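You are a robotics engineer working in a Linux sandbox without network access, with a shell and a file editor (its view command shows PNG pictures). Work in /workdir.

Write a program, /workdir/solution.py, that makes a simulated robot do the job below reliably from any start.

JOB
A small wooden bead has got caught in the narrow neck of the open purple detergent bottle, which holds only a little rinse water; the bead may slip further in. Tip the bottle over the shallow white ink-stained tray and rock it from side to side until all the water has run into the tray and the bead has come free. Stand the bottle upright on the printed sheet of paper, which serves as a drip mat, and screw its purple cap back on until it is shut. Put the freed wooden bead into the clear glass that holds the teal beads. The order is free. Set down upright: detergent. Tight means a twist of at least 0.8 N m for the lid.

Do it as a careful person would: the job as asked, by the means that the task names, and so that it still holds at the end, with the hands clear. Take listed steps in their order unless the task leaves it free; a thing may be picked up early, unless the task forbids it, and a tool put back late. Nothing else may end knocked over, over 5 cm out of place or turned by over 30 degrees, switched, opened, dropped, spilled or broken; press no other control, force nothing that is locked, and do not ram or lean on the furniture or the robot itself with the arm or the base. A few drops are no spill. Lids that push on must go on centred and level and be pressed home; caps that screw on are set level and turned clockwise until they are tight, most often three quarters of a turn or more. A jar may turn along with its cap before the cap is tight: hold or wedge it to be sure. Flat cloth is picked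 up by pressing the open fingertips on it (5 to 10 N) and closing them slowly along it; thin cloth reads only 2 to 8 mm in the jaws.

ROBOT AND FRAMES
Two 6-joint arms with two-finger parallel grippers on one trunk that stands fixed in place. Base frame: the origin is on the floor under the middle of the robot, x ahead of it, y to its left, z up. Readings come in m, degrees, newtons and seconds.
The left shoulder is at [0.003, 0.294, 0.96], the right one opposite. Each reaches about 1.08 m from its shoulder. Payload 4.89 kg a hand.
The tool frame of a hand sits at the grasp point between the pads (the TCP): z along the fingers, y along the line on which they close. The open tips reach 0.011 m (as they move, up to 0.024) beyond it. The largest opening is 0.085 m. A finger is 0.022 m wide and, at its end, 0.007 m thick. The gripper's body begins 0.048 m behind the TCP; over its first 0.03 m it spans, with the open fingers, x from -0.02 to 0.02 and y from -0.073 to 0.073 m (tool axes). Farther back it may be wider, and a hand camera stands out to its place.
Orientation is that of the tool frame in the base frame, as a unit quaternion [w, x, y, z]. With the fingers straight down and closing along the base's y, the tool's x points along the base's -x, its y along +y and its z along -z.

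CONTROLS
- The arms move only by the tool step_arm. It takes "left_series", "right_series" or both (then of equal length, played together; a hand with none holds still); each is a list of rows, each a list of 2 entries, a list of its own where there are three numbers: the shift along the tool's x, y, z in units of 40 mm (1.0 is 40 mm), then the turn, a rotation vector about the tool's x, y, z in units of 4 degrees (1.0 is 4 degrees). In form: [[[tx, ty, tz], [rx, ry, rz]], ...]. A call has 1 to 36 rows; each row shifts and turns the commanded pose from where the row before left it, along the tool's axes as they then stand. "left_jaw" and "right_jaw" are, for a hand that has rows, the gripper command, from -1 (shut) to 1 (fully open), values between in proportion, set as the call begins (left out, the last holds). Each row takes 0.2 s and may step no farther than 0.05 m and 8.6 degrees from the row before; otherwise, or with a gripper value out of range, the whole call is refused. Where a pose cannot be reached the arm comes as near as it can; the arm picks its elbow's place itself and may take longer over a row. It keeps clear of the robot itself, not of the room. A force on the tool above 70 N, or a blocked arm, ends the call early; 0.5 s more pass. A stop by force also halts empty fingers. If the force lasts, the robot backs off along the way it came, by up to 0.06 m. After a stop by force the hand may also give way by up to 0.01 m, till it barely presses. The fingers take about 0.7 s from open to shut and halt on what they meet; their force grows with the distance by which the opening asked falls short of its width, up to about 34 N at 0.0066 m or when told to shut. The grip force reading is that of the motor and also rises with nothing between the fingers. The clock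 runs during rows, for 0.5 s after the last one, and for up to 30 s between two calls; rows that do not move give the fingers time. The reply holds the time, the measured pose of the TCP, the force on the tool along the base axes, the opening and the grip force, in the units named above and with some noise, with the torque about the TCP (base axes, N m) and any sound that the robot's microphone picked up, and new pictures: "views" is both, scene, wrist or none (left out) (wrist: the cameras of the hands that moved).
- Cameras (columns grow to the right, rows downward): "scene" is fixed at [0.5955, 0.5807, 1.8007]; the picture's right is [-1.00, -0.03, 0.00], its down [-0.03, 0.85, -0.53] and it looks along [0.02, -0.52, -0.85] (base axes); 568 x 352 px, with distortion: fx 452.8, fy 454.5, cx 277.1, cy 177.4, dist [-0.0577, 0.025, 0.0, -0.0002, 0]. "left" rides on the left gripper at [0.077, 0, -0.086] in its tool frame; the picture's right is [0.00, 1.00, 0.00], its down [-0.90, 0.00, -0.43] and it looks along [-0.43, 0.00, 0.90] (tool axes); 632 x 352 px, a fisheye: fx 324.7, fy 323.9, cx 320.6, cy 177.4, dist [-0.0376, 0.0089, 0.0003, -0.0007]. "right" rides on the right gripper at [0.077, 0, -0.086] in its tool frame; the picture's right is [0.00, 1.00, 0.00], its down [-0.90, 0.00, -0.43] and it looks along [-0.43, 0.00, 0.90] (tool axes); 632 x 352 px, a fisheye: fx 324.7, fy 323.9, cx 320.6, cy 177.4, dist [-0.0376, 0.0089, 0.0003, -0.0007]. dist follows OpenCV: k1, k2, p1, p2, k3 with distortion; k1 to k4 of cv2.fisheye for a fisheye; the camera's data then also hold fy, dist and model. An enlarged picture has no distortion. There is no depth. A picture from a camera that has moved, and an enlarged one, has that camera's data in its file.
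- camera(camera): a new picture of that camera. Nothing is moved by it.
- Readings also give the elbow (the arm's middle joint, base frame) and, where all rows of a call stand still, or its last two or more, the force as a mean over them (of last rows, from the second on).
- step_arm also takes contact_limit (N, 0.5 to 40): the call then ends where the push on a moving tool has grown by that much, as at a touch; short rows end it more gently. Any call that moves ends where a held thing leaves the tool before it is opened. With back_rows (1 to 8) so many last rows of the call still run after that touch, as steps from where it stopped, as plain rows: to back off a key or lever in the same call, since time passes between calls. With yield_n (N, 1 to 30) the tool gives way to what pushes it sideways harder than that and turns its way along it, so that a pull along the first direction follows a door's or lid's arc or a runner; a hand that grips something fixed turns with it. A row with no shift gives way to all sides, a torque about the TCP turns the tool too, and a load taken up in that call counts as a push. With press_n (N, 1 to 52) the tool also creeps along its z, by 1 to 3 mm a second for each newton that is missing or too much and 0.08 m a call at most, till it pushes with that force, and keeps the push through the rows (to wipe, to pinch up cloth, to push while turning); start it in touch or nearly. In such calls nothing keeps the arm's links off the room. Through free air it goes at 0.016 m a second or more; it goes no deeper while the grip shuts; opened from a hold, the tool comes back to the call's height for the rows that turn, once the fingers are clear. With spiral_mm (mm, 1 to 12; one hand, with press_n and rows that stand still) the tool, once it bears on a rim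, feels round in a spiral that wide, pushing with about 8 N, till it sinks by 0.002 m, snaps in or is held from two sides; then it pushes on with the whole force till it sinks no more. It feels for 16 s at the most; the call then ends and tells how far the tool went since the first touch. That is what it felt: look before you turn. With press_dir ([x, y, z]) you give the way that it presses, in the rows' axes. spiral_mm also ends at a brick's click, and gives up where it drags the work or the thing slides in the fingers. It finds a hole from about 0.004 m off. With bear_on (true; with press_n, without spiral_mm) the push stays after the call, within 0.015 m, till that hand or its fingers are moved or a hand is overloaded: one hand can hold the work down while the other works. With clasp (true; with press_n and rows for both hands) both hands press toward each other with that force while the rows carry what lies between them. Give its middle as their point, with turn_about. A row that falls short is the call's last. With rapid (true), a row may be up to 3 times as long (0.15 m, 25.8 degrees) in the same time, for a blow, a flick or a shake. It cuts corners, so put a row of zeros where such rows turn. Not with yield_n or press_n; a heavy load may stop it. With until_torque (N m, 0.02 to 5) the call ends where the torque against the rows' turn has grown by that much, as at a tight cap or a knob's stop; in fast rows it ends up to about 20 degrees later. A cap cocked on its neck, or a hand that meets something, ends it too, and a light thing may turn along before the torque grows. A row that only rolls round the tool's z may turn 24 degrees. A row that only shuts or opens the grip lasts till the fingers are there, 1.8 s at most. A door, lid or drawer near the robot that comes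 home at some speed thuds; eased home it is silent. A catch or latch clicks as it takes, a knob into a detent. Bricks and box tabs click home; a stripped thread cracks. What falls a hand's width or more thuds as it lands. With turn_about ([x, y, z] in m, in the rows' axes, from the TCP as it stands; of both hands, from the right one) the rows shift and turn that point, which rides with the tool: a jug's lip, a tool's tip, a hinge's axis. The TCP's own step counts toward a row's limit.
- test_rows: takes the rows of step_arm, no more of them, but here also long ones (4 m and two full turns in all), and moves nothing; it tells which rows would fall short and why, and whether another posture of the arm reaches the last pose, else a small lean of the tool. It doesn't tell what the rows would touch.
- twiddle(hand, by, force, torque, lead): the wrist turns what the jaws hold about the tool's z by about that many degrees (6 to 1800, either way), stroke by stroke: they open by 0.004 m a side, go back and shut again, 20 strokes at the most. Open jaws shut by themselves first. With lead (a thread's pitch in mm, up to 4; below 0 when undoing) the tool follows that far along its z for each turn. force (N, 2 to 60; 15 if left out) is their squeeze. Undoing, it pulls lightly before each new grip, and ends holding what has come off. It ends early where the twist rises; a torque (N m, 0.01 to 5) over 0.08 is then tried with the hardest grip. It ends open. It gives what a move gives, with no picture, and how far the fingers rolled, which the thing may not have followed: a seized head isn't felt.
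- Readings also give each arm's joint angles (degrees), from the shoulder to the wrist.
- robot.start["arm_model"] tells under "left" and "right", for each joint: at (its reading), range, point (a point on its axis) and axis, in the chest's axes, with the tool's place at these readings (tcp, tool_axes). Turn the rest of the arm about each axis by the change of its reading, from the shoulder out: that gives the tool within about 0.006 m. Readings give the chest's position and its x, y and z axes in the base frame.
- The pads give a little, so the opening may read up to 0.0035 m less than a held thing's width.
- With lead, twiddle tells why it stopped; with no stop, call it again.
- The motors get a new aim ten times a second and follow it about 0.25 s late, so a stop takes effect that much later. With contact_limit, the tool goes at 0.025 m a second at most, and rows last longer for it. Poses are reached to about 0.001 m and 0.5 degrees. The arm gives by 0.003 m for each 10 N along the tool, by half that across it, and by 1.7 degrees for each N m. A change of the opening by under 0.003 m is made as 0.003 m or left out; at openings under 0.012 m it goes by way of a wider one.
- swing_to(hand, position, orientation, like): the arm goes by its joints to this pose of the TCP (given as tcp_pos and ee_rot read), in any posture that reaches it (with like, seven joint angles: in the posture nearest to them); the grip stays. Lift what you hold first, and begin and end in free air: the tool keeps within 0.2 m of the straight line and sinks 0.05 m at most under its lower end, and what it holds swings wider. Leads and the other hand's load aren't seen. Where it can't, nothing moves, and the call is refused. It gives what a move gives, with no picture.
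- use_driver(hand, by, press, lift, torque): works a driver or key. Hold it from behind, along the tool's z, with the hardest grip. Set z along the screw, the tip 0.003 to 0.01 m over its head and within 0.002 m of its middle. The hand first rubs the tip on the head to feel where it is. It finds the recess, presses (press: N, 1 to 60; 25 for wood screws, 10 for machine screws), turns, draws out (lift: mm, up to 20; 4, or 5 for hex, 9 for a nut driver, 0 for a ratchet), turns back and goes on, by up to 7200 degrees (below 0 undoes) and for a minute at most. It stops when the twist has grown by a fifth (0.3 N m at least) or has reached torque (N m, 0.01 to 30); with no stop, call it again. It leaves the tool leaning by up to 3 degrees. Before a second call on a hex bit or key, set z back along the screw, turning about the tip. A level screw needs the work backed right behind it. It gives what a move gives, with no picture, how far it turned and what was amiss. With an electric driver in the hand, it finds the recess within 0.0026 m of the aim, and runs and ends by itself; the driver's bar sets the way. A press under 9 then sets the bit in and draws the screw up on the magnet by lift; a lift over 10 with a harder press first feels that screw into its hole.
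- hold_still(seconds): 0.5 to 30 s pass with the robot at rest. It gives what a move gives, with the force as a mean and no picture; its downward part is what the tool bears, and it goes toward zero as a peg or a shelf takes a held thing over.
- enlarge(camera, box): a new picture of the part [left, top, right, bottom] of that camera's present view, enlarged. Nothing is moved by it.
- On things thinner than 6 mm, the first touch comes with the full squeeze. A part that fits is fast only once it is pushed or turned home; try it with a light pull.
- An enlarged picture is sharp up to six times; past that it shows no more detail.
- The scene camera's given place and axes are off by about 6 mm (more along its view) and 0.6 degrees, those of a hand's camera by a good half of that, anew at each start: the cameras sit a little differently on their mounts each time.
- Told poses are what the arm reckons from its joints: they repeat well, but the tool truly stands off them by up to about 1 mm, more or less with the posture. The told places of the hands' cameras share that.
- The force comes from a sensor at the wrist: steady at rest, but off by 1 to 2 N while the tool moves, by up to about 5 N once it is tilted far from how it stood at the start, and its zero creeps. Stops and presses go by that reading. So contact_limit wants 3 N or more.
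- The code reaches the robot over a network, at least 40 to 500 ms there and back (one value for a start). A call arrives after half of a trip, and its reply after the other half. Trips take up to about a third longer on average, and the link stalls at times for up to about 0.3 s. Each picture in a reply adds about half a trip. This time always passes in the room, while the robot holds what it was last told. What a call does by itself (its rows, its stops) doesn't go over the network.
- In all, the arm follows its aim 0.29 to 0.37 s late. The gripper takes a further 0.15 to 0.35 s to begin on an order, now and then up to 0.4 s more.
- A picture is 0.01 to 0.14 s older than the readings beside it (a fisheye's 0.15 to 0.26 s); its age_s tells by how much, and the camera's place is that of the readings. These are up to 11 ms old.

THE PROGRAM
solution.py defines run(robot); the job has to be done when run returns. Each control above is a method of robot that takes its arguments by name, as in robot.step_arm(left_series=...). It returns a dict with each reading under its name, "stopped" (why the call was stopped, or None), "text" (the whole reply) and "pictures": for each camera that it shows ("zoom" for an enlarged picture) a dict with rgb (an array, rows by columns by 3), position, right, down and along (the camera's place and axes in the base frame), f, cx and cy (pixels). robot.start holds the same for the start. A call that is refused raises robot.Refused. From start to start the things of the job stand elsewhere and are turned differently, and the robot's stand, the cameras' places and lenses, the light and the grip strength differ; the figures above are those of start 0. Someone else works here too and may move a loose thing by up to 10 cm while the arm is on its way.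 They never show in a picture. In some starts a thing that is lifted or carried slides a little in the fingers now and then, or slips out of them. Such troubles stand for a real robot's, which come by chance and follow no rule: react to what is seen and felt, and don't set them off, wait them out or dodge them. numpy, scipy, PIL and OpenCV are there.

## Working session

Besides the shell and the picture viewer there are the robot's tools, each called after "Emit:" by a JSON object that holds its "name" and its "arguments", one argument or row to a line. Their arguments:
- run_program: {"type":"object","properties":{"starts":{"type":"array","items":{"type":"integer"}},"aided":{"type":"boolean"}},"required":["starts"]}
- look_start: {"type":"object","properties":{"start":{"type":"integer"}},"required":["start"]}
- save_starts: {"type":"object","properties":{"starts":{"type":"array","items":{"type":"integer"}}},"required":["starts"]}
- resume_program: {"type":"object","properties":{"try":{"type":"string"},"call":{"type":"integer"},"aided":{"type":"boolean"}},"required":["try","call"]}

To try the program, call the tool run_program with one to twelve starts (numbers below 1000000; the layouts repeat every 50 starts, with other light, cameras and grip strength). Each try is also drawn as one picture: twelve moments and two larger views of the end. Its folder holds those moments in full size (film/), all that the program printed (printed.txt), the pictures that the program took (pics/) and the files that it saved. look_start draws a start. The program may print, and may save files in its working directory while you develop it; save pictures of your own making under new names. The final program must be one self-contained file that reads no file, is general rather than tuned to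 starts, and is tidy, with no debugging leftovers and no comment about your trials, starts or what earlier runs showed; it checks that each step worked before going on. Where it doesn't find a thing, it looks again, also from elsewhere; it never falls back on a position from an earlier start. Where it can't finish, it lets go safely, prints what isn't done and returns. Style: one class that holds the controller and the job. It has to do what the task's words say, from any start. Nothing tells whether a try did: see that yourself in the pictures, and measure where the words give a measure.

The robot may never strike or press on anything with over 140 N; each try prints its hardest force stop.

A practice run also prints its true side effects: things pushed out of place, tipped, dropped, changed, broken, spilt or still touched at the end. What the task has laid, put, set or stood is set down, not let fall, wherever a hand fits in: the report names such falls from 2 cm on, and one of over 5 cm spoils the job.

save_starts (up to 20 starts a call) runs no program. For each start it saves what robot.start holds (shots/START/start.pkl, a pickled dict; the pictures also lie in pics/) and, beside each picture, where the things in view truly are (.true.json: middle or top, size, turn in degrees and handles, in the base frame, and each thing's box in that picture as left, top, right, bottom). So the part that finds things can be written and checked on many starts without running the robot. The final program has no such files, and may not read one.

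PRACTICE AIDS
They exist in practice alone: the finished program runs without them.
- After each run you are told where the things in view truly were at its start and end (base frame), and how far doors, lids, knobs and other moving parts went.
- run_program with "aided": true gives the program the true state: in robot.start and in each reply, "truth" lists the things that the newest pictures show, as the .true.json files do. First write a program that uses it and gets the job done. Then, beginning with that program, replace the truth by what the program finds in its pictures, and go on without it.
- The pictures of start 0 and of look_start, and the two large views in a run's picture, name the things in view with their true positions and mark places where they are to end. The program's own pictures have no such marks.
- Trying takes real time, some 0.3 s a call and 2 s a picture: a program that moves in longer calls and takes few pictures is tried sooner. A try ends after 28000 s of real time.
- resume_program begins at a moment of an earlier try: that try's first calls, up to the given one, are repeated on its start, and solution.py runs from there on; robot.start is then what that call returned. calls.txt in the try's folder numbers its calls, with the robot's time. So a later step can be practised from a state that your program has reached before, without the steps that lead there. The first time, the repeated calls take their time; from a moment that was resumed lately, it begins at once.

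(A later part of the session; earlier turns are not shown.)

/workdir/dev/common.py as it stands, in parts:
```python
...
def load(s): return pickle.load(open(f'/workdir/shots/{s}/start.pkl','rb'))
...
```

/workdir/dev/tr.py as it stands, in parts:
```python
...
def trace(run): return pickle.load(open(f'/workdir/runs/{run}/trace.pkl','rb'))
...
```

```bash
cd /workdir; sed -n 1,330p src/e_job.py
```

```text
    # ------------------------------------------------------------ taking hold and letting go

    def reach_for(self, hand, name, grip, opening=OPEN):
        """Goes to stand off a grip on a thing and looks again; tells whether the thing is still there."""
        planned = self.at[name] @ grip
        self.set_jaws(hand, opening)
        self.go_to_any(hand, (planned @ shifted(z=-STANDOFF))[None])
        if not self.locate(name, self.look(*sorted({hand, 'left'}))):
            return False
        shift, turn = steps_of(np.array([planned, self.at[name] @ grip]))
        return np.linalg.norm(shift) < 0.015 and np.linalg.norm(turn) < 10

    def close_on(self, hand, name, grip, width):
        """Moves in from the standoff and grips; tells whether the fingers hold something of that width."""
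        pose, opening = self.pose_of(name), min(self.opening(hand), OPEN)
        goal = pose @ grip
        back = goal @ shifted(z=place(np.linalg.inv(goal) @ self.tool(hand))[2])
        if not self.follow(hand, [back, goal @ shifted(z=-0.03)], 0.4) and not self.follow(
                hand, [goal], 0.15, contact_limit=8):
            self.set_jaws(hand, 0)
            if abs(self.opening(hand) - width) < 0.006:
                self.held[hand] = name, np.linalg.inv(pose) @ self.tool(hand)
                self.at.pop(name, None)
                return True
            self.set_jaws(hand, opening)
        self.move(hand, [back], 0.4)
        return False

    def let_go(self, hand, opening=OPEN, standoff=STANDOFF):
        """Opens the fingers and draws them back."""
        name, pose = self.held[hand][0], self.held_pose(hand)
        self.held[hand] = None
        if name == 'bead':      # the fingers may be inside the glass
            opening, standoff = 0.025, 0.12
        if name != 'cap' or not self.capped:
            lies = self.holds(hand) and name in LYING and not upright(pose)
            self.at[name] = pose if lies else standing(*middle_of(name, pose)[:2], yaw_of(pose))
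            if name in LYING and not self.holds(hand):
                self.fallen.add(name)
        self.set_jaws(hand, opening)
        self.move(hand, [self.tool(hand) @ shifted(z=-standoff)], 0.4)

    def hovering(self, hand, lift=CARRY_LIFT):
        """The tool's pose that holds the thing in a hand upright above the desk."""
        pose = self.held_pose(hand)
        return standing(*place(pose)[:2], yaw_of(pose), lift) @ self.held[hand][1]

    def set_down(self, hand, opening=OPEN):
        """Sets the held thing on the desk below the hand."""
        if self.held[hand][0] == 'bottle' and (hand == 'right' or 'bottle' in self.fallen):
            self.check_grip(hand, self.look(hand))
        if upright(self.held_pose(hand)):
            self.follow(hand, [self.hovering(hand)], 0.15, contact_limit=8)
        if not self.touch_down(hand, CARRY_LIFT + 0.015):
            raise RuntimeError(f'the {self.held[hand][0]} did not meet the desk')
        self.let_go(hand, opening)

    def plan_transfer(self, hand, name, spots, costs, width, opening, grips, grip_costs):
        """The cheapest grip and spot with which a hand can move a thing; None if there are none."""
        def room_at(poses, **world):
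            fingers = self.room(hand, poses, (name,), opening, (), **world)
            return np.where(fingers > 0.002, self.approach_room(hand, poses, name, opening, **world), -1)

        room = room_at(self.at[name] @ grips)
        start = shifted(z=CARRY_LIFT if upright(self.at[name]) else FALLEN_LIFT) @ self.at[name]
        lifted = shifted(z=CARRY_LIFT)
        grips, cost = grips[room > 0.004], costs[:, None] + (grip_costs + 150 * np.maximum(0.025 - room, 0))[room > 0.004]
        for share in np.linspace(0, 1, 5):
            joints = joints_for(hand, between(start, lifted @ spots, share)[:, None] @ grips)
            cost[~(allowed(joints, 6) & (joints[..., 2] > 18 + 12 * share))] = np.inf
        spot, grip = np.unravel_index(np.argsort(cost, axis=None)[:min(np.isfinite(cost).sum(), 4000)], cost.shape)
        able = room_at(spots[spot] @ grips[grip], things={name: FAR}) > 0.012
        for spot, grip in list(zip(spots[spot[able]], grips[grip[able]]))[:60]:
            if (room_at((spot @ grip)[None], things={name: spot}) > 0.005
                    and self.carry_route(hand, (name, grip), start, lifted @ spot, opening=width) is not None):
                return grip, spot
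        return None

    def transfer(self, name, spots, costs, *holds):
        """Tries to move a thing to one of the spots, by whichever hand and way of holding; tells if there was a way."""
        if self.held['left']:
            raise RuntimeError(f'no hand is free for the {name}')
        for (width, opening, grips, grip_costs), hand in itertools.product(holds, ('left', 'right')):
            self.park(OTHER[hand])
            plan = self.plan_transfer(hand, name, spots, costs, width, opening, grips, grip_costs)
            if plan:
                break
        else:
            return False
        grip, spot = plan
        if self.reach_for(hand, name, grip, opening) and self.close_on(hand, name, grip, width):
            lift = CARRY_LIFT if upright(self.held_pose(hand)) else FALLEN_LIFT
            self.move(hand, [shifted(z=lift) @ self.tool(hand)], 0.15)
            if name == 'bottle' and name in self.fallen:
                self.check_grip(hand, self.look(hand))
            path = self.carry_route(hand, self.held[hand], self.held_pose(hand), shifted(z=CARRY_LIFT) @ spot)
            self.move(hand, [shifted(z=CARRY_LIFT - lift) @ self.tool(hand)] if path is None else path, 0.5)
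            self.set_down(hand, opening)
        if hand == 'right':
            self.park(hand)
        return True

    # ------------------------------------------------------------ handling the bottle

    def turn_bottle(self):
        """Stands the bottle with its handle toward the right hand; a fallen one is best held aslant by the handle."""
        bottle = self.at['bottle']
        spots, room = self.bottle_spots()
        costs = (6 * np.linalg.norm(place(spots) - place(bottle), axis=1) + turn_between(bottle, spots) / 150
                 + np.abs(joints_for('right', spots @ HANDLE_GRIP)[:, 4] + 90) / 100 + 40 * np.maximum(0.05 - room, 0))
        heading, pitch, roll = grid(np.arange(0, 360, 15), (0, 18, 35, 55, 70), (0, 180))
        grips = shifted(z=RIM_Z + 0.008) @ pointing(heading, pitch) @ turned('z', roll) @ shifted(z=-0.003)
        neck = 2 * CAP_R if self.capped else NECK_WIDTH, OPEN, grips, np.abs(pitch - 55) / 30
        heading, pitch, roll = grid((125, 138, 180, 222, 235), (5, 25), (0, 180))
        grips = shifted(HANDLE_LINE[1, 0], 0, HANDLE_Z) @ pointing(heading, pitch) @ turned('z', roll) @ shifted(z=-0.003)
        handle = HANDLE_WIDTH, 0.046, grips, pitch / 30
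        if not self.transfer('bottle', spots, costs, *((neck, handle) if upright(bottle) else (handle, neck))):
            raise RuntimeError('no way to move the bottle')

    def grip_handle(self):
        """The right hand takes the bottle by its handle where it was last seen; tells whether that worked."""
        if (self.approach_room('right', (self.at['bottle'] @ HANDLE_GRIP)[None], 'bottle') < 0.012
                or not self.reach_for('right', 'bottle', HANDLE_GRIP)
                or not self.close_on('right', 'bottle', HANDLE_GRIP, HANDLE_WIDTH)):
            return False
        pictures = self.look('left', 'right')
        self.check_grip('right', pictures, stands=True)
        self.look_round(pictures[:1])
        return True

    def take_handle(self):
        """Finds the bottle, turns its handle into reach if need be, and takes it while the left camera looks on."""
        for _ in range(8):
            way = joints_for('right', self.at['bottle'] @ HANDLE_GRIP @ shifted(z=np.array([0, -STANDOFF])))
            self.look_round(self.search('bottle', 0.36, 70, other=np.vstack([way[allowed(way)], self.joints('right')])))
            if (not upright(self.at['bottle'])
                    or self.approach_room('right', (self.at['bottle'] @ HANDLE_GRIP)[None], 'bottle', other=()) < 0.015):
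                self.turn_bottle()
            elif self.grip_handle():
                return
        raise RuntimeError('could not take the bottle by its handle')

    def lift_bottle(self, lift=CARRY_LIFT):
        """Lifts the bottle till it hangs upright at that height, however it slides in the fingers."""
        for _ in range(4):
            goal = self.hovering('right', lift)
            self.make_way(goal[None], place(goal))
            self.move('right', [goal], 0.15)
            self.check_grip('right', self.look('right'))
            if apply(self.held_pose('right'), SKINS['bottle'])[:, 2].min() > DESK_Z + lift - 0.007:
                return
        raise RuntimeError('the bottle keeps sliding in the fingers')

    def make_way(self, path, target):
        """Takes the left arm out of the right one's path, if possible to where it can look on."""
        if self.room('right', path, spare=0).min() < min(0.02, self.room('right', path, spare=0, other=()).min()):
            try:
                self.view('desk', target, 0.5, 55, joints_for('right', path))
            except RuntimeError:
                self.park('left')

    def carry_to_any(self, spots, lift=CARRY_LIFT):
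        """The right hand carries the bottle to the first spot that it has a way to; tells whether there was one."""
        for spot in spots:
            path = self.carry_route('right', self.held['right'], self.held_pose('right'), shifted(z=lift) @ spot, other=())
            if path is not None:
                self.make_way(path[::-4], place(spot))
                self.move('right', path, 0.5)
                return True
        return False

    def stand_bottle(self, *needs):
        """The right hand stands the bottle on a free spot of the desk that meets as many of the needs as it can."""
        spots, room = self.bottle_spots()
        cost = (2 * np.linalg.norm(place(spots) - place(self.held_pose('right')), axis=1) + 40 * np.maximum(0.05 - room, 0)
                + np.abs(joints_for('right', spots @ HANDLE_GRIP)[:, 4] + 90) / 100)
        if self.can_cap in needs:
            cost += np.maximum(45 - np.nan_to_num(joints_for('left', spots @ ABOVE_NECK)[:, 2]), 0) / 20
        for count in range(len(needs), -1, -1):
            if self.carry_to_any(spot for spot in spots[np.argsort(cost)] if all(need(spot) for need in reversed(needs[:count]))):
                self.set_down('right')
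                self.park('right')
                return
        raise RuntimeError('no free place to stand the bottle')

    # ------------------------------------------------------------ emptying the bottle

    def tipped(self, course, roll, swing, height):
        """Tool poses with the bottle rolled over by roll and swung about its spout, which is at height over the desk.

        course is the tray's middle, the hand's heading, the side that it rolls to, and how far it points down.
        Upright, the bottle is beside the tray; the spout comes over the tray before it points down.
        """
        middle, heading, side, pitch = course
        roll, swing = np.broadcast_arrays(roll, swing)
        lean = np.interp(roll, (0, 70, 115, 155), (0, pitch, pitch, 10))
        bottle = turned('z', heading + 180 + swing) @ turned('y', -lean) @ turned('x', side * roll) @ shifted(z=-SPOUT_Z)
        short = np.interp(roll, (0, 45, 75, 105, 140), (0.18, 0.065, 0.025, 0.02, 0))
        spout = middle - short[:, None] * turned('z', heading + 90 * side)[:2, 0]
        return shifted(*spout.T, DESK_Z + height) @ bottle @ self.held['right'][1]

    def spout_heights(self, course):
        """For each of the rolls, the least height of the spout that keeps the hand and the bottle off the things."""
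        skin = apply(np.linalg.inv(self.held['right'][1]), SKINS['bottle'])
        balls = np.concatenate([LINK_BALLS[3], finger_balls(HANDLE_WIDTH), np.pad(skin, ((0, 0), (0, 1)))])
        heights, sag = np.zeros(len(ROLLS)), np.interp(ROLLS, (50, 90), (0.03, 0))[:, None]
        for swing in (0, -ROCK_SWING, ROCK_SWING):
            centres = apply(self.tipped(course, ROLLS, swing * (ROLLS > BEAD_ROLL - 6), 0), balls[:, :3])
            for name, margin in (('desk', 0.016 + sag / 7), ('furniture', 0.02), ('tray', 0.016 + sag),
                                 ('glass', 0.02 + sag), ('cap', 0.02 + sag)):
                lift = lift_over(BLOCKS[name], apply(np.linalg.inv(self.at[name]), centres), balls[:, 3] + margin)
                heights = np.maximum(heights, lift.max(1))
        for index in range(len(ROLLS) - 2, -1, -1):
            heights[index] = max(heights[index], heights[index + 1] - 0.012)
        for index in range(1, len(ROLLS)):
            heights[index] = max(heights[index], heights[index - 1] - 0.03)
        return heights

    def pour_poses(self, course, roll, swing=0.0):
        return self.tipped(course, roll, swing, np.interp(roll, ROLLS, self.spout_heights(course)))

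    def plan_pour(self):
        """The course that pours from lowest, with the bottle well over the desk; and the path to its start."""
        options, middle, grip = [], place(self.at['tray'])[:2], self.held['right'][1]
        for heading, side, pitch in zip(*grid(np.arange(-30, 120, 10), (-1, 1), (3, 12, 25, 40))):
            course = middle, heading, side, pitch
            if not allowed(joints_for('right', self.tipped(course, ROLLS[15:], 0, 0.08))).all():
                continue
            rolled = self.pour_poses(course, ROLLS)
            rocked = self.pour_poses(course, *grid((BEAD_ROLL, POUR_ROLL - 10), (-ROCK_SWING, ROCK_SWING)))
            if min(self.room_along('right', rolled, 8, other=()).min(), self.room('right', rocked, other=()).min()) > 0.012:
                lengthwise = abs(np.sin(np.radians(heading - yaw_of(self.at['tray']))))
                height = np.interp((0, 103, 135, 150), ROLLS, self.spout_heights(course)) @ (0.1, 0.5, 0.25, 0.25)
                brink = max(0, 0.1 - self.over_desk(middle_of('bottle', rolled @ np.linalg.inv(grip))).min())
                options.append((height + 0.25 * brink - 0.006 * lengthwise, len(options), course))
        for _, _, course in sorted(options)[:12]:
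            start = self.pour_poses(course, [0.0])[0] @ np.linalg.inv(grip)
            path = self.carry_route('right', self.held['right'], self.held_pose('right'), start, other=())
            if path is not None:
                return course, path
        raise RuntimeError('no room to tip the bottle over the tray')

    def tip(self, course, roll, pace):
        """Rolls the bottle on from where it is."""
        rolls = np.linspace(0, POUR_ROLL, 168)
        alike = (self.tipped(course, rolls, 0, 0)[:, :3, :3] * self.tool('right')[:3, :3]).sum((1, 2))
        self.move('right', self.pour_poses(course, np.linspace(rolls[alike.argmax()], roll, 24)), pace)

    def check_aim(self, course):
        """Makes sure that the tray is still in its place, and that the bottle has not slid too far to go on."""
        pictures, held = self.look('left', 'right'), self.held['right']
        if self.has_moved('tray', pictures[:1]):
            raise RuntimeError('the tray has been moved')
        seen = self.check_grip('right', pictures[1:])
        slide = apply(HANDLE_GRIP @ np.linalg.inv(self.held['right'][1]), SKINS['bottle']) - SKINS['bottle']
        if (not seen or np.linalg.norm(slide, axis=1).mean() > 0.03
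                or self.room_along('right', self.pour_poses(course, ROLLS), 0).min() < 0):
            self.held['right'] = held       # so that the hand goes back the way it came
            raise RuntimeError('the bottle has slid in the fingers')

    def pour(self):
        """Tips the held bottle over the tray and rocks it, first for the bead and then for the water."""
        course, path = self.plan_pour()
        poses = np.concatenate([path[::8], self.pour_poses(course, np.linspace(0, POUR_ROLL, 6))])
        self.view('tray', place(self.at['tray']), 0.42, 60, joints_for('right', poses),
                  joints_for('right', self.pour_poses(course, (70, BEAD_ROLL))))
        self.check_aim(course)
        self.move('right', path, 0.5)
        wave, swell = np.sin(np.linspace(0, 4 * np.pi, 49)), np.sin(np.linspace(0, 2 * np.pi, 49)) ** 2
        try:
            for roll, pace in ((70, 0.6), (90, 0.4), (BEAD_ROLL, 0.2), (126, 0.2), (145, 0.2), (POUR_ROLL, 0.2)):
                self.check_aim(course)
                self.tip(course, roll, pace)
                if roll == BEAD_ROLL:
                    self.move('right', self.pour_poses(course, BEAD_ROLL, ROCK_SWING * wave), 0.5)
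            self.move('right', self.pour_poses(course, POUR_ROLL - 25 * swell, ROCK_SWING * wave), 0.7)
            self.emptied = True
        finally:
            if self.holds('right'):
                self.tip(course, 0, 0.55)
                self.check_grip('right', self.look('right'))

    def empty_bottle(self):
        if not self.emptied:
            self.search('tray', 0.35, 75)
            self.take_handle()
            self.lift_bottle()
            self.pour()
            self.stand_bottle(self.can_fetch_cap, self.can_cap)
        try:
            self.at.setdefault('bead', self.at['tray'])
            self.search('bead', 0.25, 85)
        except RuntimeError:
            self.emptied = False        # the bead may still be in the bottle
            raise

    # ------------------------------------------------------------ capping

    def can_fetch_cap(self, spot):
        """Whether, with the bottle at spot, the left hand can get at the cap and the right one at the handle."""
        return (self.approach_room('right', (spot @ HANDLE_GRIP)[None], 'bottle', other=(), things={'bottle': spot}) > 0.018
                and self.ways_to_cap(CAP_GRIPS, spot) >= 4)

    def can_cap(self, spot):
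        """Whether the left hand can work from above on a bottle that the right hand holds at spot."""
        world = {'things': {'bottle': spot}, 'other': joints_for('right', spot @ HANDLE_GRIP)[None]}
        return (allowed(world['other']) and joints_for('left', spot @ ABOVE_NECK)[2] > 22 and np.sort(
            self.room('left', spot @ shifted(z=RIM_Z) @ CAP_GRIPS, ('bottle', 'cap'), OPEN, (), **world))[2] > 0.012)

    def make_sure(self, *needs):
        """Stands the bottle elsewhere unless its place meets the first of the needs."""
        if not needs[0](self.at['bottle']):
            self.take_handle()
            self.lift_bottle()
            self.stand_bottle(*needs)

    def take_cap(self):
        for _ in range(6):
            self.search('cap', 0.3, 80)
            room = self.approach_room('left', self.at['cap'] @ CAP_GRIPS, 'cap')
            roll = np.abs(joints_for('left', self.at['cap'] @ CAP_GRIPS)[:, 5] - WOUND_BACK / 2)
            grip = CAP_GRIPS[np.argmax(np.where(room > 0, np.minimum(room, 0.04) - roll / 1e4, -1))]
            if room.max() > 0.008 and self.reach_for('left', 'cap', grip) and self.close_on('left', 'cap', grip, 2 * CAP_R):
                return
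        raise RuntimeError('could not pick up the cap')

    def carry_cap(self):
        """Carries the cap low over the desk toward the bottle, and lifts it where it is far from the desk's edges."""
        self.move('left', [self.hovering('left')], 0.4)
        start, grip = self.held_pose('left'), self.held['left'][1]
```

```bash
cd /workdir; sed -n 331,800p src/e_job.py; cat src/z_dev.py; cat dev/mkx.py dev/x_rest3.py
```

```text
        spots = (self.cap_spots()[:, None] @ turned('z', np.arange(0, 360, 30))).reshape(-1, 4, 4)
        rising = shifted(z=np.linspace(CARRY_LIFT, CAP_HOVER, 8))[:, None] @ spots
        room, wound = self.room('left', rising @ grip, ('desk',)).min(0), joints_for('left', spots @ grip)[:, 5]
        cost = (np.linalg.norm(place(spots) - place(self.at['bottle']), axis=1) + (WOUND_BACK - wound) / 1000
                + 5 * np.maximum(0.2 - self.over_desk(place(spots)), 0) + 15 * np.maximum(0.04 - room, 0))
        able = np.flatnonzero((room > 0.02) & (np.abs(wound - self.joints('left')[5]) < 150))
        for index in able[np.argsort(cost[able])][:6]:
            path = self.carry_route('left', self.held['left'], start, rising[0, index], touch=('desk',))
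            if path is not None:
                self.move('left', path, 0.5)
                self.move('left', rising[:, index] @ grip, 0.6)
                return

    def wound_back(self, height, grip):
        """The left tool's pose with the cap level at height on the bottle's axis, and its last joint wound back."""
        cap = standing(*place(self.pose_of('bottle') @ shifted(z=RIM_Z))[:2], 0, height)
        return cap @ turned('z', WOUND_BACK - joints_for('left', cap @ grip)[5]) @ grip

    def cap_height(self):
        return place(self.held_pose('left'))[2] - DESK_Z

    def lift_cap_off(self):
        self.move('left', [shifted(z=CAP_HOVER - self.cap_height()) @ self.tool('left')], 0.3, contact_limit=15)
        self.capped = False

    def bring_cap(self):
        """The left hand brings the cap over the neck, and the right one takes the handle."""
        if self.can_cap(self.at['bottle']):
            self.go_to_any('left', self.wound_back(CAP_HOVER, self.held['left'][1])[None])
            if self.grip_handle():
                return
        self.make_sure(self.can_cap)
        self.take_handle()
        self.go_to_any('left', self.wound_back(CAP_HOVER, self.held['left'][1])[None])

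    def seat_cap(self):
        """Sets the cap on the neck, down to the thread."""
        for _ in range(4):
            pictures = self.look('left', 'right')
            self.check_cap(pictures[0])
            self.check_grip('right', pictures, stands=True)
            self.move('left', [self.wound_back(z, self.held['left'][1]) for z in (CAP_HOVER, SPOUT_Z + 0.01)], 0.2)
            self.touch_down('left', 0.06)
            if self.cap_height() > RIM_Z + 0.008:
                self.play('left', [STILL] * 10, press_n=8, spiral_mm=7)
            if abs(self.cap_height() - RIM_Z) < 0.015 and self.holds('left'):
                self.capped = True
                return
            self.lift_cap_off()
        raise RuntimeError('the cap did not go on the neck')

    def regrip_cap(self):
        """Takes hold of the cap on the neck."""
        grip = np.linalg.inv(self.pose_of('cap')) @ self.wound_back(CAP_SHUT_Z, CAP_GRIPS[0])
        self.set_jaws('left', OPEN)
        self.go_to_any('left', (self.pose_of('cap') @ grip @ shifted(z=-0.06))[None])
        if not self.close_on('left', 'cap', grip, 2 * CAP_R):
            self.capped = False
            raise RuntimeError('the cap is not on the neck')

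    def turn_cap(self):
        """Turns the cap clockwise as far as the wrist goes; tells whether it has become tight."""
        self.play('left', [STILL] * 2)
        idle, axis = self.now['left_moment'][2], place(np.linalg.inv(self.held['left'][1])).tolist()
        self.play('left', [[[0, 0, 0], [0, 0, 2.5]]] * int((self.joints('left')[5] + WOUND_BACK) / 10),
                  press_n=8, until_torque=0.3, turn_about=axis)
        while self.now['left_moment'][2] - idle < TIGHT and self.joints('left')[5] > -WOUND_BACK and self.holds('left'):
            self.play('left', [[[0, 0, 0], [0, 0, 0.75]], STILL], turn_about=axis)
        return self.now['left_moment'][2] - idle >= TIGHT

    def cap_bottle(self):
        fresh = not self.capped
        if fresh:
            self.search('cap', 0.3, 80)
            self.make_sure(self.can_fetch_cap, self.can_cap)
            self.take_cap()
            self.carry_cap()
            self.bring_cap()
            self.seat_cap()
            if place(self.held['left'][1])[2] > CAP_H - 0.004:      # it has slid down to the fingertips
                self.let_go('left', standoff=0.06)
        else:
            self.make_sure(self.can_cap)
            self.take_handle()
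        for stroke in range(3):
            if not self.held['left']:
                self.regrip_cap()
            tight, turn = self.turn_cap(), WOUND_BACK - self.joints('left')[5]
            if tight and fresh and stroke == 0 and turn < 150:
                self.move('left', self.held_pose('left') @ turned('z', np.linspace(0, turn, 24)) @ self.held['left'][1])
                self.lift_cap_off()
                raise RuntimeError('the cap was cocked on the neck')
            self.let_go('left', standoff=0.06)
            if tight:
                return
        raise RuntimeError('the cap did not get tight')

    # ------------------------------------------------------------ the paper

    def overhang(self, poses):
        """How far the foot of the bottle reaches over the paper's edge; negative where it lies within."""
        return (np.abs(apply(np.linalg.inv(self.at['paper']) @ poses, SKINS['bottle'])[..., :2]) - PAPER_HALF).max((-1, -2))

    def carry_to_paper(self):
        x, y, yaw = grid(np.arange(-0.04, 0.05, 0.02), np.arange(-0.04, 0.05, 0.02), np.arange(140, 280, 10))
        spots = standing(*place(self.at['paper'] @ shifted(x, y)).T[:2], yaw)
        free = np.minimum(self.approach_room('right', spots @ HANDLE_GRIP, 'bottle', other=()),
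                          self.room_around('right', apply(spots, SKINS['bottle']), 0, ('bottle', 'desk'), other=()).min(1))
        cost = (30 * np.hypot(x, y) + 30 * self.overhang(spots)
                + np.maximum(35 - joints_for('right', spots @ HANDLE_GRIP)[:, 2], 0) / 20)
        if not self.carry_to_any(spots[free > 0.02][np.argsort(cost[free > 0.02])][:12], PAPER_LIFT):
            raise RuntimeError('no way to the paper')

    def stand_on_paper(self):
        if not self.held['right']:
            self.take_handle()
        lifted = joints_for('right', self.hovering('right', PAPER_LIFT)[None])
        if 'paper' in self.at:      # by now the bottle may hide it
            self.view('paper', place(self.at['paper']), 0.55, 50, lifted)
        else:
            self.look_round(self.search('paper', 0.55, 50, other=lifted))
        self.lift_bottle(PAPER_LIFT)
        self.carry_to_paper()
        if self.has_moved('paper', self.look('left'), 0.7):
            self.carry_to_paper()
        self.set_down('right')
        pictures = self.look('left', 'right')
        self.has_moved('paper', pictures[:1], 0.7)
        if not self.locate('bottle', pictures) or self.overhang(self.at['bottle']) > 0.01:
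            raise RuntimeError('the bottle does not stand on the paper')
        self.park('right')

    # ------------------------------------------------------------ the bead

    def over_foot(self, poses):
        """How high the fingertips are above what the bead lies on."""
        return apply(poses, FINGERTIPS)[..., 2].min(-1) - place(self.at['bead'])[2] + BEAD_R

    def bead_grips(self):
        """Tool poses round the bead, and their costs: best from straight above, centred, and far from the tray's wall."""
        heading, pitch, x, y = grid(np.arange(0, 360, 10), (90, 70, 110, 45), (0, -0.005, 0.005), (0, -0.004, 0.004))
        poses = self.at['bead'] @ pointing(heading, pitch) @ shifted(x, y, -0.016)
        lift = np.maximum(0.002 - self.over_foot(poses), 0)
        poses = shifted(z=lift) @ poses
        outside = beside(BLOCKS['tray'], apply(np.linalg.inv(self.at['tray']) @ poses, FINGERTIPS))[..., 0]
        wall = (-outside if self.inside('tray', self.at['bead']) else outside).min(1)
        cost = (400 * (np.maximum(0.014 - wall, 0) + 2 * np.maximum(0.009 - wall, 0) + lift)
                + 120 * np.abs(x) + 500 * np.abs(y) + np.abs(pitch - 90) / 15)
        clear = self.approach_room('left', poses, 'tray', BEAD_OPENING, 0.05) > 0.008
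        return poses[clear], cost[clear]

    def roll_bead(self):
        """Rolls the bead away from the tray's wall, under the shut fingertips."""
        x, y, _ = place(self.at['tray']) - place(self.at['bead'])
        heading = np.degrees(np.arctan2(y, x)) + (0 if self.inside('tray', self.at['bead']) else 180)
        away = shifted(*place(self.at['bead'])) @ turned('z', heading + self.random.uniform(-30, 30))
        self.move('left', [shifted(z=0.025) @ self.tool('left')], 0.3)
        self.set_jaws('left', 0)
        across, pitch = grid(np.arange(0, 360, 30), (90, 70, 110))
        poses = away @ shifted(-0.007, 0, 0.023) @ pointing(across, pitch) @ shifted(z=-0.024)
        wedge = np.maximum(-poses[:, :3, 2] @ away[:3, 0], 0)       # fingers that slant toward the wall lose the bead
        cost = 4 * np.abs(np.sin(np.radians(across))) + np.abs(pitch - 90) / 8 + 20 * wedge
        clear = self.room('left', poses) > 0.004
        self.go_to_any('left', poses[clear], cost[clear] + self.random.uniform(0, 2, clear.sum()))
        if self.touch_down('left', 0.018, 3):
            self.move('left', [shifted(*0.028 * away[:2, 0], -0.0004) @ self.tool('left')], 0.1)

    def pinch_bead(self):
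        """Shuts the fingers on the bead, unless the tray's rim keeps them from it; tells whether they hold it."""
        poses, cost = self.bead_grips()
        grip = np.linalg.inv(self.at['bead']) @ poses[self.go_to_any('left', poses @ shifted(z=-0.05), cost)]
        if not self.locate('bead', self.look('left'), 0.02):
            return False
        self.move('left', shifted(z=np.array([0.03, 0.016])) @ self.at['bead'] @ grip, 0.3)
        self.touch_down('left', 0.027, 3)
        if self.over_foot(self.tool('left')) > 0.007:
            self.roll_bead()
            return False
        self.move('left', [shifted(z=0.0035) @ self.tool('left')], 0.2)
        self.set_jaws('left', 0)
        return self.holds('left')

    def take_bead(self):
        """Picks the bead up; tells False if it lies in the glass already."""
        for _ in range(8):
            self.set_jaws('left', BEAD_OPENING)
            pictures = self.search('bead', 0.25, 85)
            self.locate('tray', pictures)
            self.has_moved('glass', pictures)
            if self.inside('glass', self.at['bead']):
                return False
            if self.pinch_bead():
                self.held['left'] = 'bead', np.linalg.inv(self.at['bead']) @ self.tool('left')
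            self.move('left', [shifted(z=0.04) @ self.tool('left')], 0.3)
            if self.held['left']:
                return True
        raise RuntimeError('could not pick up the bead')

    def bring_bead(self):
        """Brings the bead over the glass."""
        for _ in range(3):
            planned = self.at['glass']
            poses = planned @ shifted(z=GLASS_H + 0.05) @ pointing(np.arange(0, 360, 15), 90)
            room = np.minimum(self.room('left', poses), self.room('left', poses @ shifted(z=0.07), ('glass',)))
            self.go_to_any('left', poses[room > 0.015])
            if not self.locate('glass', self.look('left')):
                self.search('glass', 0.3, 80)
            elif np.linalg.norm(place(self.at['glass']) - place(planned)) < 0.02:
                return
        raise RuntimeError('could not get over the glass')

    def lower_bead(self):
        """Takes the bead as deep into the glass as the hand goes, and lets it go there."""
        above = self.tool('left')
        above[:2, 3] = place(self.at['glass'])[:2]
        self.move('left', [above, above @ shifted(z=0.04)], 0.3)
        self.touch_down('left', 0.06, 3)
        if not self.holds('left') or place(self.held_pose('left'))[2] > DESK_Z + GLASS_H - 0.023:
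            self.move('left', [above], 0.3)
            raise RuntimeError('the bead did not get down into the glass')
        self.move('left', [shifted(z=0.003) @ self.tool('left')], 0.2)
        self.let_go('left')
        if not self.locate('bead', self.look('left')) or not self.inside('glass', self.at['bead']):
            raise RuntimeError('the bead does not show in the glass')

    def move_bead(self):
        self.search('glass', 0.3, 80)
        if self.take_bead():
            self.bring_bead()
            self.lower_bead()

    # ------------------------------------------------------------ things that have fallen

    def ways_to_cap(self, grips, bottle, hands=('left',)):
        """How many of some grips on the cap are clear, with the bottle at a given pose."""
        return np.sum([self.approach_room(hand, self.at['cap'] @ grips, 'cap', other=(), things={'bottle': bottle}) > 0.018
                       for hand in hands])

    def free_cap(self):
        """Stands the bottle where it is not in the way to the fallen cap."""
        before, most = self.at['bottle'], self.ways_to_cap(CAP_SLANTS, FAR, OTHER)
        if not most:
            raise RuntimeError('the cap lies out of reach')
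        self.make_sure(lambda spot: np.linalg.norm(place(spot) - place(before)) > 0.15,
                       lambda spot: self.ways_to_cap(CAP_SLANTS, spot, OTHER) >= 0.9 * most)

    def turn_cap_over(self):
        """Stands the cap on its open end; if that is too far a turn, lays it where a slanting hand can take it next."""
        spots = (self.cap_spots()[:48, None] @ turned('z', np.arange(0, 360, 30))).reshape(-1, 4, 4)
        room = self.approach_room('left', spots @ LYING['cap'] @ CAP_SLANTS[:2, None], 'cap', other=(), things={'cap': FAR})
        laid = spots[room.max(0) > 0.015, None] @ LYING['cap'] @ turned('z', np.arange(0, 180, 30))
        spots = np.concatenate([spots, laid.reshape(-1, 4, 4)])
        costs = (turn_between(self.at['cap'], spots) / 150 + 2 * np.linalg.norm(place(spots) - place(self.at['cap']), axis=1)
                 + 6 * ~upright(spots))
        if not self.transfer('cap', spots, costs, (2 * CAP_R, OPEN, CAP_SLANTS, 0)):
            self.free_cap()

    def stand_up(self):
        """Finds what has fallen, and stands it upright again."""
        for name in sorted(self.fallen):
            for _ in range(8):
                self.look_round(self.search(name, 0.36, 75))
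                if upright(self.at[name]) and (name == 'bottle' or self.ways_to_cap(CAP_GRIPS, FAR) >= 4):
                    self.fallen.remove(name)
                    break
                self.turn_cap_over() if name == 'cap' else self.turn_bottle()
            else:
                raise RuntimeError(f'could not stand the {name} up')

    # ------------------------------------------------------------ the whole job

    def survey(self):
        """Finds the desk, and on it the things that the arms have to mind."""
        x, y, yaw = grid(np.arange(-0.15, 0.25, 0.02), np.arange(-0.15, 0.2, 0.02), np.arange(-8, 9, 2))
        corners = standing(0.27, 0.295, -45) @ shifted(x, y) @ turned('z', yaw)
        for aside in (0, 15, -15):
            for hand in ('right', 'left'):
                pose = shifted(*place(SURVEY[hand])) @ turned('z', aside) @ shifted(*-place(SURVEY[hand])) @ SURVEY[hand]
                self.call('swing_to', hand=hand, position=place(pose).tolist(),
                          orientation=np.roll(Rotation.from_matrix(pose[:3, :3]).as_quat(), 1).tolist(),
                          like=np.insert(joints_for(hand, pose), 2, 0).tolist())
            pictures = self.look('left', 'right')
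            desk, score = match('desk', pictures[:1], corners, 0.02)
            if score > 0.6:
                self.at['desk'] = self.at['furniture'] = desk
                break
        else:
            raise RuntimeError('the desk is nowhere to be seen')
        for name, count in (('bottle', 2), ('cap', 2), ('tray', 1), ('glass', 1)):
            self.locate(name, pictures[:count], ANYWHERE)
        for name in ('bottle', 'cap', 'tray', 'glass'):
            if name not in self.at:
                self.search(name, 0.45, 70)

    def put_aside(self):
        """Lays the cap on a free place of the desk, or the bead into the tray."""
        name, grip = self.held['left']
        if name == 'bead':
            spots = self.at['tray'] @ shifted(z=TRAY_FLOOR + BEAD_R) @ turned('z', np.arange(0, 360, 30))
        else:
            spots = (self.cap_spots()[:, None] @ turned('z', np.arange(0, 360, 60))).reshape(-1, 4, 4)
        poses = shifted(z=0.04) @ spots @ grip
        room = self.room('left', poses, ('desk', 'tray') if name == 'bead' else ('desk',), OPEN)
        self.go_to_any('left', poses[room > 0.03], -40 * np.minimum(room[room > 0.03], 0.08))
        self.touch_down('left', 0.06, 3)
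        self.let_go('left')

    def clear_hands(self):
        """Sets down what the hands hold, and takes them out of the way."""
        for hand in ('left', 'right'):
            if self.held[hand] and (not self.holds(hand) or self.held[hand][0] == 'cap' and self.capped):
                self.let_go(hand, standoff=0.06)
            elif self.held[hand] and not upright(self.held_pose(hand)) and self.held[hand][0] in self.fallen:
                self.set_down(hand)
            elif self.held[hand] and self.held[hand][0] != 'bottle':
                self.put_aside()
            elif self.held[hand] and place(self.held_pose(hand))[2] < DESK_Z + 0.004:
                self.let_go(hand)
            elif self.held[hand]:
                self.set_down(hand) if hand == 'left' else self.stand_bottle()
        for hand in ('left', 'right'):
            self.park(hand)

    def run(self):
        steps = [(self.survey, 'finding the things'), (self.empty_bottle, 'emptying the bottle into the tray'),
                 (self.cap_bottle, 'screwing the cap on'), (self.stand_on_paper, 'standing the bottle on the paper'),
                 (self.move_bead, 'putting the bead into the glass'), (self.clear_hands, 'taking the hands away')]
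        failures = 0
        while steps and failures < 5:
            try:
                if failures:
                    self.clear_hands()
                    self.stand_up()
                steps[0][0]()
                steps, failures = steps[1:], 0
            except Exception as trouble:
                print(f'Trouble in {steps[0][1]}: {trouble}.')
                failures += 1
        if steps:
                self.clear_hands()
            print('Not done:', '; '.join(text for _, text in steps) + '.')


def run(robot):
    Job(robot).run()


# ---- development only: logs estimates against the truth (aided runs) and keeps pictures
class Dev(Job):
    NAMES = {'laundry detergent': 'bottle', 'mixing tray': 'tray', 'paper sheet': 'paper', 'wooden bead': 'bead',
             'bead jar': 'glass', 'lid': 'cap'}
    count = 0

    def __init__(self, robot):
        super().__init__(robot)
        self.true, self.seen, self.log, self.lines, self.trace = {}, {}, [], [], []

    def say(self, *a):
        self.lines.append(' '.join(map(str, (f'[{self.count} {self.now["t"]:.0f}s]', *a))))

    def call(self, control, **arguments):
        import inspect
        self.count += 1
        reply = super().call(control, **arguments)
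        where = '/'.join(f.function for f in inspect.stack(0)[1:9][::-1] if f.function not in ('run', 'call', 'play', 'follow', 'move') and hasattr(Job, f.function))
        self.trace.append({'count': self.count, 'where': where, 'args': {k: v for k, v in arguments.items() if 'series' not in k}, 'now': {k: v for k, v in reply.items() if k != 'pictures'}})
        extra = [l[:130] for l in reply.get('text', '').split('\n') if l and not l.startswith(('left_', 'right_', 'chest', 't:', 'taken', 'left joints', 'right joints', 'stops so far', 'the left tool went', 'the right tool went')) and 'of its own' not in l and 'grew by the' not in l and 'as much as was asked' not in l]
        if extra:
            self.say('TEXT', where[-40:], extra)
        for thing in reply.get('truth') or []:
            name = self.NAMES.get(thing['name'])
            if name:
                self.true[name] = thing
            if name in (None, 'bead') and not (name and self.held['left'] and self.held['left'][0] == 'bead'):
                continue
            hand = ([k for k, h in self.held.items() if h and h[0] == name] + [None])[0]
            p = place(np.linalg.inv(self.tool(hand)) @ shifted(*thing['centre'])) if hand else np.array(thing['centre'])
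            old = self.seen.get(name)
            if not old or old[0] != hand or np.linalg.norm(p - old[1]) > 0.005:
                if old and old[0] == hand and not (name == 'cap' and self.capped) and abs(self.now['left_moment'][2]) < 0.3:
                    self.say('MOVED', name, hand, ((p - old[1]) * 1000).round(), 'tilt', thing.get('tilt'), where[-40:])
                self.seen[name] = (hand, p)
        return reply

    def look(self, *hands):
        pictures = super().look(*hands)
        self.log.append({'count': self.count, 'true': dict(self.true), 'at': dict(self.at), 'held': dict(self.held), 'capped': self.capped, 'mounts': dict(self.mounts),
                         'shots': {h: {k: p[k] for k in ('rgb', 'position', 'right', 'down', 'along', 'f', 'fy', 'cx', 'cy', 'dist', 'model')} for h, p in zip(hands, pictures)},
                         'now': {k: v for k, v in self.now.items() if k not in ('pictures', 'truth')}})
        return pictures

    def error(self, name, pose):
        if name not in self.true or pose is None:
            return None
        middle = place(pose @ shifted(z={'bottle': 0.1415, 'cap': 0.02}.get(name, 0)))
        d = (middle - self.true[name]['centre']) * 1000
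        if name in ('tray', 'glass', 'paper'):
            d[2] = 0
        return d

    def sighting(self, name, pictures, reach):
        pose, score = super().sighting(name, pictures, reach)
        d = self.error(name, pose)
        off = None if d is None else np.linalg.norm(d)
        turn = wrapped(yaw_of(pose) - self.true[name]['yaw']) if name == 'bottle' and d is not None else 0
        self.log[-1].setdefault('sightings', []).append((name, reach, score, d, turn, pose))
        if reach > 0.001 and score > SEARCHES[name][2] and off is not None and (off > {'paper': 15, 'bead': 5}.get(name, 9) or abs(turn) > 6):
            self.say('OFF', name, d.round(), round(turn), round(score, 2))
        return pose, score

    def locate(self, name, pictures, reach=NEARBY):
        found = super().locate(name, pictures, reach)
        if not found:
            self.say('MISS', name, round(self.log[-1]['sightings'][-1][2], 2))
        return found

    def has_moved(self, name, pictures, *a):
        old = self.at[name]
        moved = super().has_moved(name, pictures, *a)
        if moved:
            self.say('has_moved', name, ((place(self.at[name]) - place(old)) * 1000).round())
        return moved

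    def check_grip(self, hand, pictures, stands=False):
        seen = super().check_grip(hand, pictures, stands)
        name = self.held[hand][0]
        d = self.error(name, self.held_pose(hand))
        self.log[-1].setdefault('grips', []).append((hand, name, d, self.held[hand][1]))
        if not seen or (d is not None and np.linalg.norm(d) > 7):
            self.say('GRIP', hand, name, '' if seen else 'kept', None if d is None else d.round())
        return seen

    def check_cap(self, picture):
        before = self.held['left'][1]
        super().check_cap(picture)
        d = self.error('cap', self.held_pose('left'))
        self.log[-1].setdefault('grips', []).append(('left', 'cap', d, self.held['left'][1]))
        moved = 1000 * (place(np.linalg.inv(self.held['left'][1])) - place(np.linalg.inv(before)))
        if d is None or np.linalg.norm(d) > 4 or np.linalg.norm(moved) > 5:
            self.say('CAP moved', moved.round(), 'err', None if d is None else d.round())

    def turn_cap(self):
        done = super().turn_cap()
        self.say('tight', done, round(self.joints('left')[5]), self.now['left_moment'][2], round(self.cap_height(), 4), 'spirals', sum('spiral_mm' in t['args'] for t in self.trace))
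        return done

    def pinch_bead(self):
        holds = super().pinch_bead()
        self.say('pinch', holds, (1000 * place(np.linalg.inv(self.at['tray']) @ self.at['bead'])).round()[:2], 'over', round(1000 * self.over_foot(self.tool('left')), 1), 'w', self.opening('left'), 'pitch', round(np.degrees(np.arcsin(min(1, -self.tool('left')[2, 2])))))
        return holds

    def clear_hands(self):
        self.say('clear_hands')
        super().clear_hands()

    def run(self):
        import pickle
        try:
            super().run()
        except Exception as error:
            import traceback
            print('CRASH', repr(error)[:80])
            self.say(traceback.format_exc())
        finally:
            pickle.dump(self.log, open('looks.pkl', 'wb'))
            pickle.dump(self.trace, open('trace.pkl', 'wb'))
            open('dev.txt', 'w').write('\n'.join(self.lines) + '\n')


def run(robot):
    Dev(robot).run()
"""python3 mkx.py RUN COUNT 'code'  -> appends to solution.py a subclass that starts from the logged state"""
import sys,pickle,numpy as np,os
run,count,code=sys.argv[1],int(sys.argv[2]),sys.argv[3]
L=pickle.load(open(f'/workdir/runs/{run}/looks.pkl','rb')); e=[e for e in L if e['count']>count][0]
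os.system('sh /workdir/src/dev.sh')
at={k:v.tolist() for k,v in e['at'].items()}; held={h:(v and (v[0],v[1].tolist())) for h,v in e['held'].items()}; mounts={h:(float(v[0]),v[1].tolist()) for h,v in e['mounts'].items()}
body=''.join('        '+l+'\n' for l in code.split('\n'))
open('/workdir/solution.py','a').write(f'''

class X(Dev):
    def survey(self):
        self.at = {{k: np.array(v) for k, v in {at}.items()}}
        self.held = {{h: v and (v[0], np.array(v[1])) for h, v in {held}.items()}}
        self.mounts = {{h: (v[0], np.array(v[1])) for h, v in {mounts}.items()}}
        self.capped = {e['capped']}
{body}

def run(robot):
    X(robot).run()
''')

SHAKE = False
class X(Dev):
    def has_moved(self, name, pictures):
        return False
    def run(self):
        self.survey(); self.search('tray', .35, 75)
        self.take_handle(); self.lift_bottle()
        spots = standing(*grid(np.arange(0.6, 0.85, 0.02), np.arange(0.0, 0.3, 0.02)))
        far = np.min([np.linalg.norm(place(spots) - place(self.at[n]), axis=1) for n in ('tray', 'glass', 'cap')], 0)
        inside = place(np.linalg.inv(self.at['desk']) @ spots)[:, 1]
        self.at['tray'] = spots[np.argmax(np.where((inside > 0.1) & (inside < 0.3), far, 0))]
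        self.pour()
        self.call('hold_still', seconds=2)
        if SHAKE:
            self.park('left')
            home = shifted(0.6, -0.2, 1.15) @ pointing(10, 0)
            self.move('right', [between(self.tool('right'), home, s) for s in np.linspace(0, 1, 10)], 0.5)
            for side in (1, -1):
                self.move('right', home @ turned('z', np.linspace(0, side * 165, 30)), 0.8)
                a = np.linspace(0, 6 * np.pi, 120)
                self.move('right', home @ turned('y', 28 * np.sin(a)) @ turned('z', side * (150 + 15 * np.cos(a))), 0.8)
                for axis in (2, 1, 0):
                    d = (self.tool('right')[axis, :3] * 0.06 / 0.04)
                    self.play('right', [[d.tolist(), [0, 0, 0]], [(-d).tolist(), [0, 0, 0]]] * 8, rapid=True)
                self.move('right', home @ turned('z', np.linspace(side * 165, 0, 30)), 0.8)

def run(robot):
    X(robot).run()
```

```bash
cd /workdir; ls runs | tail -30; ls runs/052_start180; cat runs/052_start176/calls.txt | head -5; python3 - <<'E'
import pickle
T=pickle.load(open('runs/052_start176/trace.pkl','rb'))
for t in T:
    if t['now'].get('truth'):
        last=t
import json
print(json.dumps(last['now']['truth'],indent=0)[:2500])
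for t in T:
    if 'pour' in t['where']: print(t['count'], round(t['now'].get('t',0),1), t['where'][-40:])
E
```

```text
050_start162
050_start163
050_start164
050_start165
051_start157
051_start166
051_start167
051_start168
051_start169
051_start170
051_start171
051_start172
051_start173
051_start174
051_start175
051_start72
052_start157
052_start171
052_start175
052_start176
052_start177
052_start178
052_start179
052_start180
052_start181
052_start182
052_start183
052_start77
053_start168
054_start166
calls.txt
dev.txt
film
film.png
looks.pkl
pics
printed.txt
solution.py
trace.pkl
1 3.5 s swing_to
2 6.5 s swing_to
3 6.7 s camera
4 7.1 s camera
5 13.9 s step_arm
[
{
"name": "laundry detergent",
"centre": [
1.013,
-0.213,
0.882
],
"size": [
0.165,
0.092,
0.283
],
"yaw": -140.0,
"tilt": 0,
"foot_top_z": [
0.74,
1.023
],
"handles": [
[
0.961,
-0.257,
0.903
]
]
},
{
"name": "mixing tray",
"centre": [
0.675,
0.223,
0.748
],
"size": [
0.14,
0.1,
0.016
],
"yaw": 39.0,
"tilt": 0,
"foot_top_z": [
0.74,
0.756
]
},
{
"name": "paper sheet",
"centre": [
1.011,
-0.212,
0.74
],
"corners": [
[
1.046,
-0.039,
0.74
],
[
0.835,
-0.222,
0.74
],
[
0.977,
-0.385,
0.74
],
[
1.188,
-0.202,
0.74
]
],
"top_z": 0.741,
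"own_corners": [
[
0.835,
-0.222,
0.74
],
[
0.977,
-0.385,
0.74
],
[
1.188,
-0.202,
0.74
],
[
1.046,
-0.039,
0.74
]
],
"lies_open": 1.0
},
{
"name": "wooden bead",
"centre": [
0.55,
0.27,
0.765
],
"size": [
0.018,
0.017,
0.016
],
"yaw": -139.0,
"tilt": 156,
"foot_top_z": [
0.753,
0.778
]
},
{
"name": "bead jar",
"centre": [
0.544,
0.274,
0.786
],
"size": [
0.08,
0.078,
0.092
],
"yaw": 37.0,
"tilt": 0,
"foot_top_z": [
0.74,
0.832
]
}
]
37 101.4 empty_bottle/pour/view/go_to_any
38 0 empty_bottle/pour/check_aim/look/look
39 0 empty_bottle/pour/check_aim/look/look
40 106.3 empty_bottle/pour
41 0 empty_bottle/pour/check_aim/look/look
42 0 empty_bottle/pour/check_aim/look/look
43 113.5 empty_bottle/pour/tip
44 0 empty_bottle/pour/check_aim/look/look
45 0 empty_bottle/pour/check_aim/look/look
46 118.4 empty_bottle/pour/tip
47 0 empty_bottle/pour/check_aim/look/look
48 0 empty_bottle/pour/check_aim/look/look
49 125.3 empty_bottle/pour/tip
50 131.6 empty_bottle/pour
51 0 empty_bottle/pour/check_aim/look/look
52 0 empty_bottle/pour/check_aim/look/look
53 136.8 empty_bottle/pour/tip
54 0 empty_bottle/pour/check_aim/look/look
55 0 empty_bottle/pour/check_aim/look/look
56 143.5 empty_bottle/pour/tip
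57 0 empty_bottle/pour/check_aim/look/look
58 0 empty_bottle/pour/check_aim/look/look
59 150.9 empty_bottle/pour/tip
60 155.8 empty_bottle/pour
61 160.7 empty_bottle/pour
62 167.9 empty_bottle/pour/tip
63 175.2 empty_bottle/pour/tip
64 0 empty_bottle/pour/look/look
```

```bash
cd /workdir/dev; export OMP_NUM_THREADS=1 OPENBLAS_NUM_THREADS=1; cat fk.sh; time sh fk.sh
```

```text
#!/bin/sh
# all 40 layouts through the stand-in; prints only trouble and a short summary
cd /workdir/dev; python3 fake.py ${1:-0} $((${1:-0}+20)) $2 > /tmp/f1.txt & python3 fake.py $((${1:-0}+20)) $((${1:-0}+40)) $2 > /tmp/f2.txt; wait
cat /tmp/f1.txt /tmp/f2.txt | grep -v "^[0-9]* ok" | cut -c1-200; cat /tmp/f1.txt /tmp/f2.txt | grep -c "^[0-9]* ok"
cat /tmp/f1.txt /tmp/f2.txt | awk '/ ok /{s+=$6;n++} END{print "mean sim time",s/n}'
40
mean sim time 322.075
real	3m43.226s
user	6m35.957s
sys	0m24.932s
```

```bash
cd /workdir; ls -t /tmp/*.png dev/*.png 2>/dev/null | head; cat dev/common.py | head -70; cat dev/mouth.py
```

```text
/tmp/v.png
/tmp/a.png
/tmp/o.png
import pickle, json, numpy as np, cv2
def load(s): return pickle.load(open(f'/workdir/shots/{s}/start.pkl','rb'))
def truth(s):
    T={}
    for c in ['left','right','scene']:
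        for t in json.load(open(f'/workdir/shots/{s}/pics/000_{c}.true.json'))['things']:
            T.setdefault(t['name'],t)
    return T
def sheet(ims, cols, path):
    h=max(i.shape[0] for i in ims); w=max(i.shape[1] for i in ims)
    rows=(len(ims)+cols-1)//cols
    S=np.zeros((rows*h,cols*w,3),np.uint8)
    for k,i in enumerate(ims):
        S[k//cols*h:k//cols*h+i.shape[0],k%cols*w:k%cols*w+i.shape[1]]=i
    cv2.imwrite(path,S[...,::-1])
def project(p,P):
    P=np.asarray(P,float); d=P-np.asarray(p['position'])
    x=d@np.asarray(p['right']); y=d@np.asarray(p['down']); z=d@np.asarray(p['along'])
    k=p.get('dist'); m=p.get('model'); fy=p.get('fy',p['f'])
    if m=='fisheye':
        r=np.hypot(x,y)+1e-12; t=np.arctan2(r,z); t2=t*t
        s=t*(1+t2*(k[0]+t2*(k[1]+t2*(k[2]+t2*k[3]))))/r
        u,v=x*s,y*s
    else:
        z=np.where(z>1e-3,z,1e-3)
        u,v=x/z,y/z
        if m=='radial':
            r2=np.minimum(u*u+v*v,2); s=1+r2*(k[0]+r2*(k[1]+r2*k[4]))
            u,v=u*s+2*k[2]*u*v+k[3]*(r2+2*u*u),v*s+k[2]*(r2+2*v*v)+2*k[3]*u*v
    return np.stack([p['cx']+p['f']*u,p['cy']+fy*v],-1)
def ortho(p,z,x0,x1,y0,y1,res):
    xs=np.arange(x1,x0,-res); ys=np.arange(y1,y0,-res)
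    X,Y=np.meshgrid(xs,ys,indexing='ij')
    uv=project(p,np.stack([X,Y,np.full_like(X,z)],-1)).astype(np.float32)
    im=cv2.remap(p['rgb'],uv[...,0],uv[...,1],cv2.INTER_LINEAR)
    h,w=p['rgb'].shape[:2]
    ok=(uv[...,0]>=0)&(uv[...,0]<w-1)&(uv[...,1]>=0)&(uv[...,1]<h-1)
    return im,ok
import glob,os
def pic(path):
    p=json.load(open(path[:-4]+'.json')); p['rgb']=cv2.imread(path)[...,::-1].copy(); return p
def runpics(run,pat='*'): return sorted(glob.glob(f'/workdir/runs/{run}*/pics/{pat}.png'))
def show(files,cols=3,out='/workdir/view/a.png',scale=1):
    ims=[]
    for f in files:
        im=cv2.imread(f)[...,::-1].copy()
        if scale!=1: im=cv2.resize(im,None,fx=scale,fy=scale,interpolation=cv2.INTER_AREA if scale<1 else cv2.INTER_CUBIC)
        cv2.putText(im,os.path.basename(f)[:-4],(5,18),0,0.6,(255,255,0),1); ims.append(im)
    sheet(ims,cols,out)
def deskview(p,z,u0=-0.05,u1=1.25,v0=0.35,v1=1.2,res=0.0025):
    U,V=np.meshgrid(np.arange(u0,u1,res),np.arange(v1,v0,-res)); r=np.sqrt(.5)
    P=np.stack([(U+V)*r,(V-U)*r,np.full_like(U,z)],-1); uv=project(p,P).astype(np.float32)
    im=cv2.remap(p['rgb'],uv[...,0],uv[...,1],cv2.INTER_LINEAR)
    return im
def shift(s): return np.array([*(np.array(truth(s%50)['paper sheet']['centre'][:2])-[1.011,-0.212]),0])
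def inroom(p,s):
    p=dict(p); p['position']=np.array(p['position'])-shift(s); return p
from capfit2 import *
from common import sheet
ims=[]
sel=[x for x in items if x[0][:3] in ('042','051')][:24]
for r,l in sel:
    j,p=case(l); p=p[0]
    a,b=pixels_of(p,apply(j.pose_of('bottle'),[(0,0,.25)])); a,b=int(a[0]),int(b[0])
    im=cv2.resize(p['rgb'][a-45:a+35,b-55:b+55],None,fx=2.2,fy=2.2,interpolation=cv2.INTER_CUBIC); im=np.clip(im*1.8,0,255).astype(np.uint8)
    cv2.putText(im,r,(3,14),0,.45,(255,255,0)); ims.append(im)
sheet(ims,6,'/workdir/view/a.png')
```

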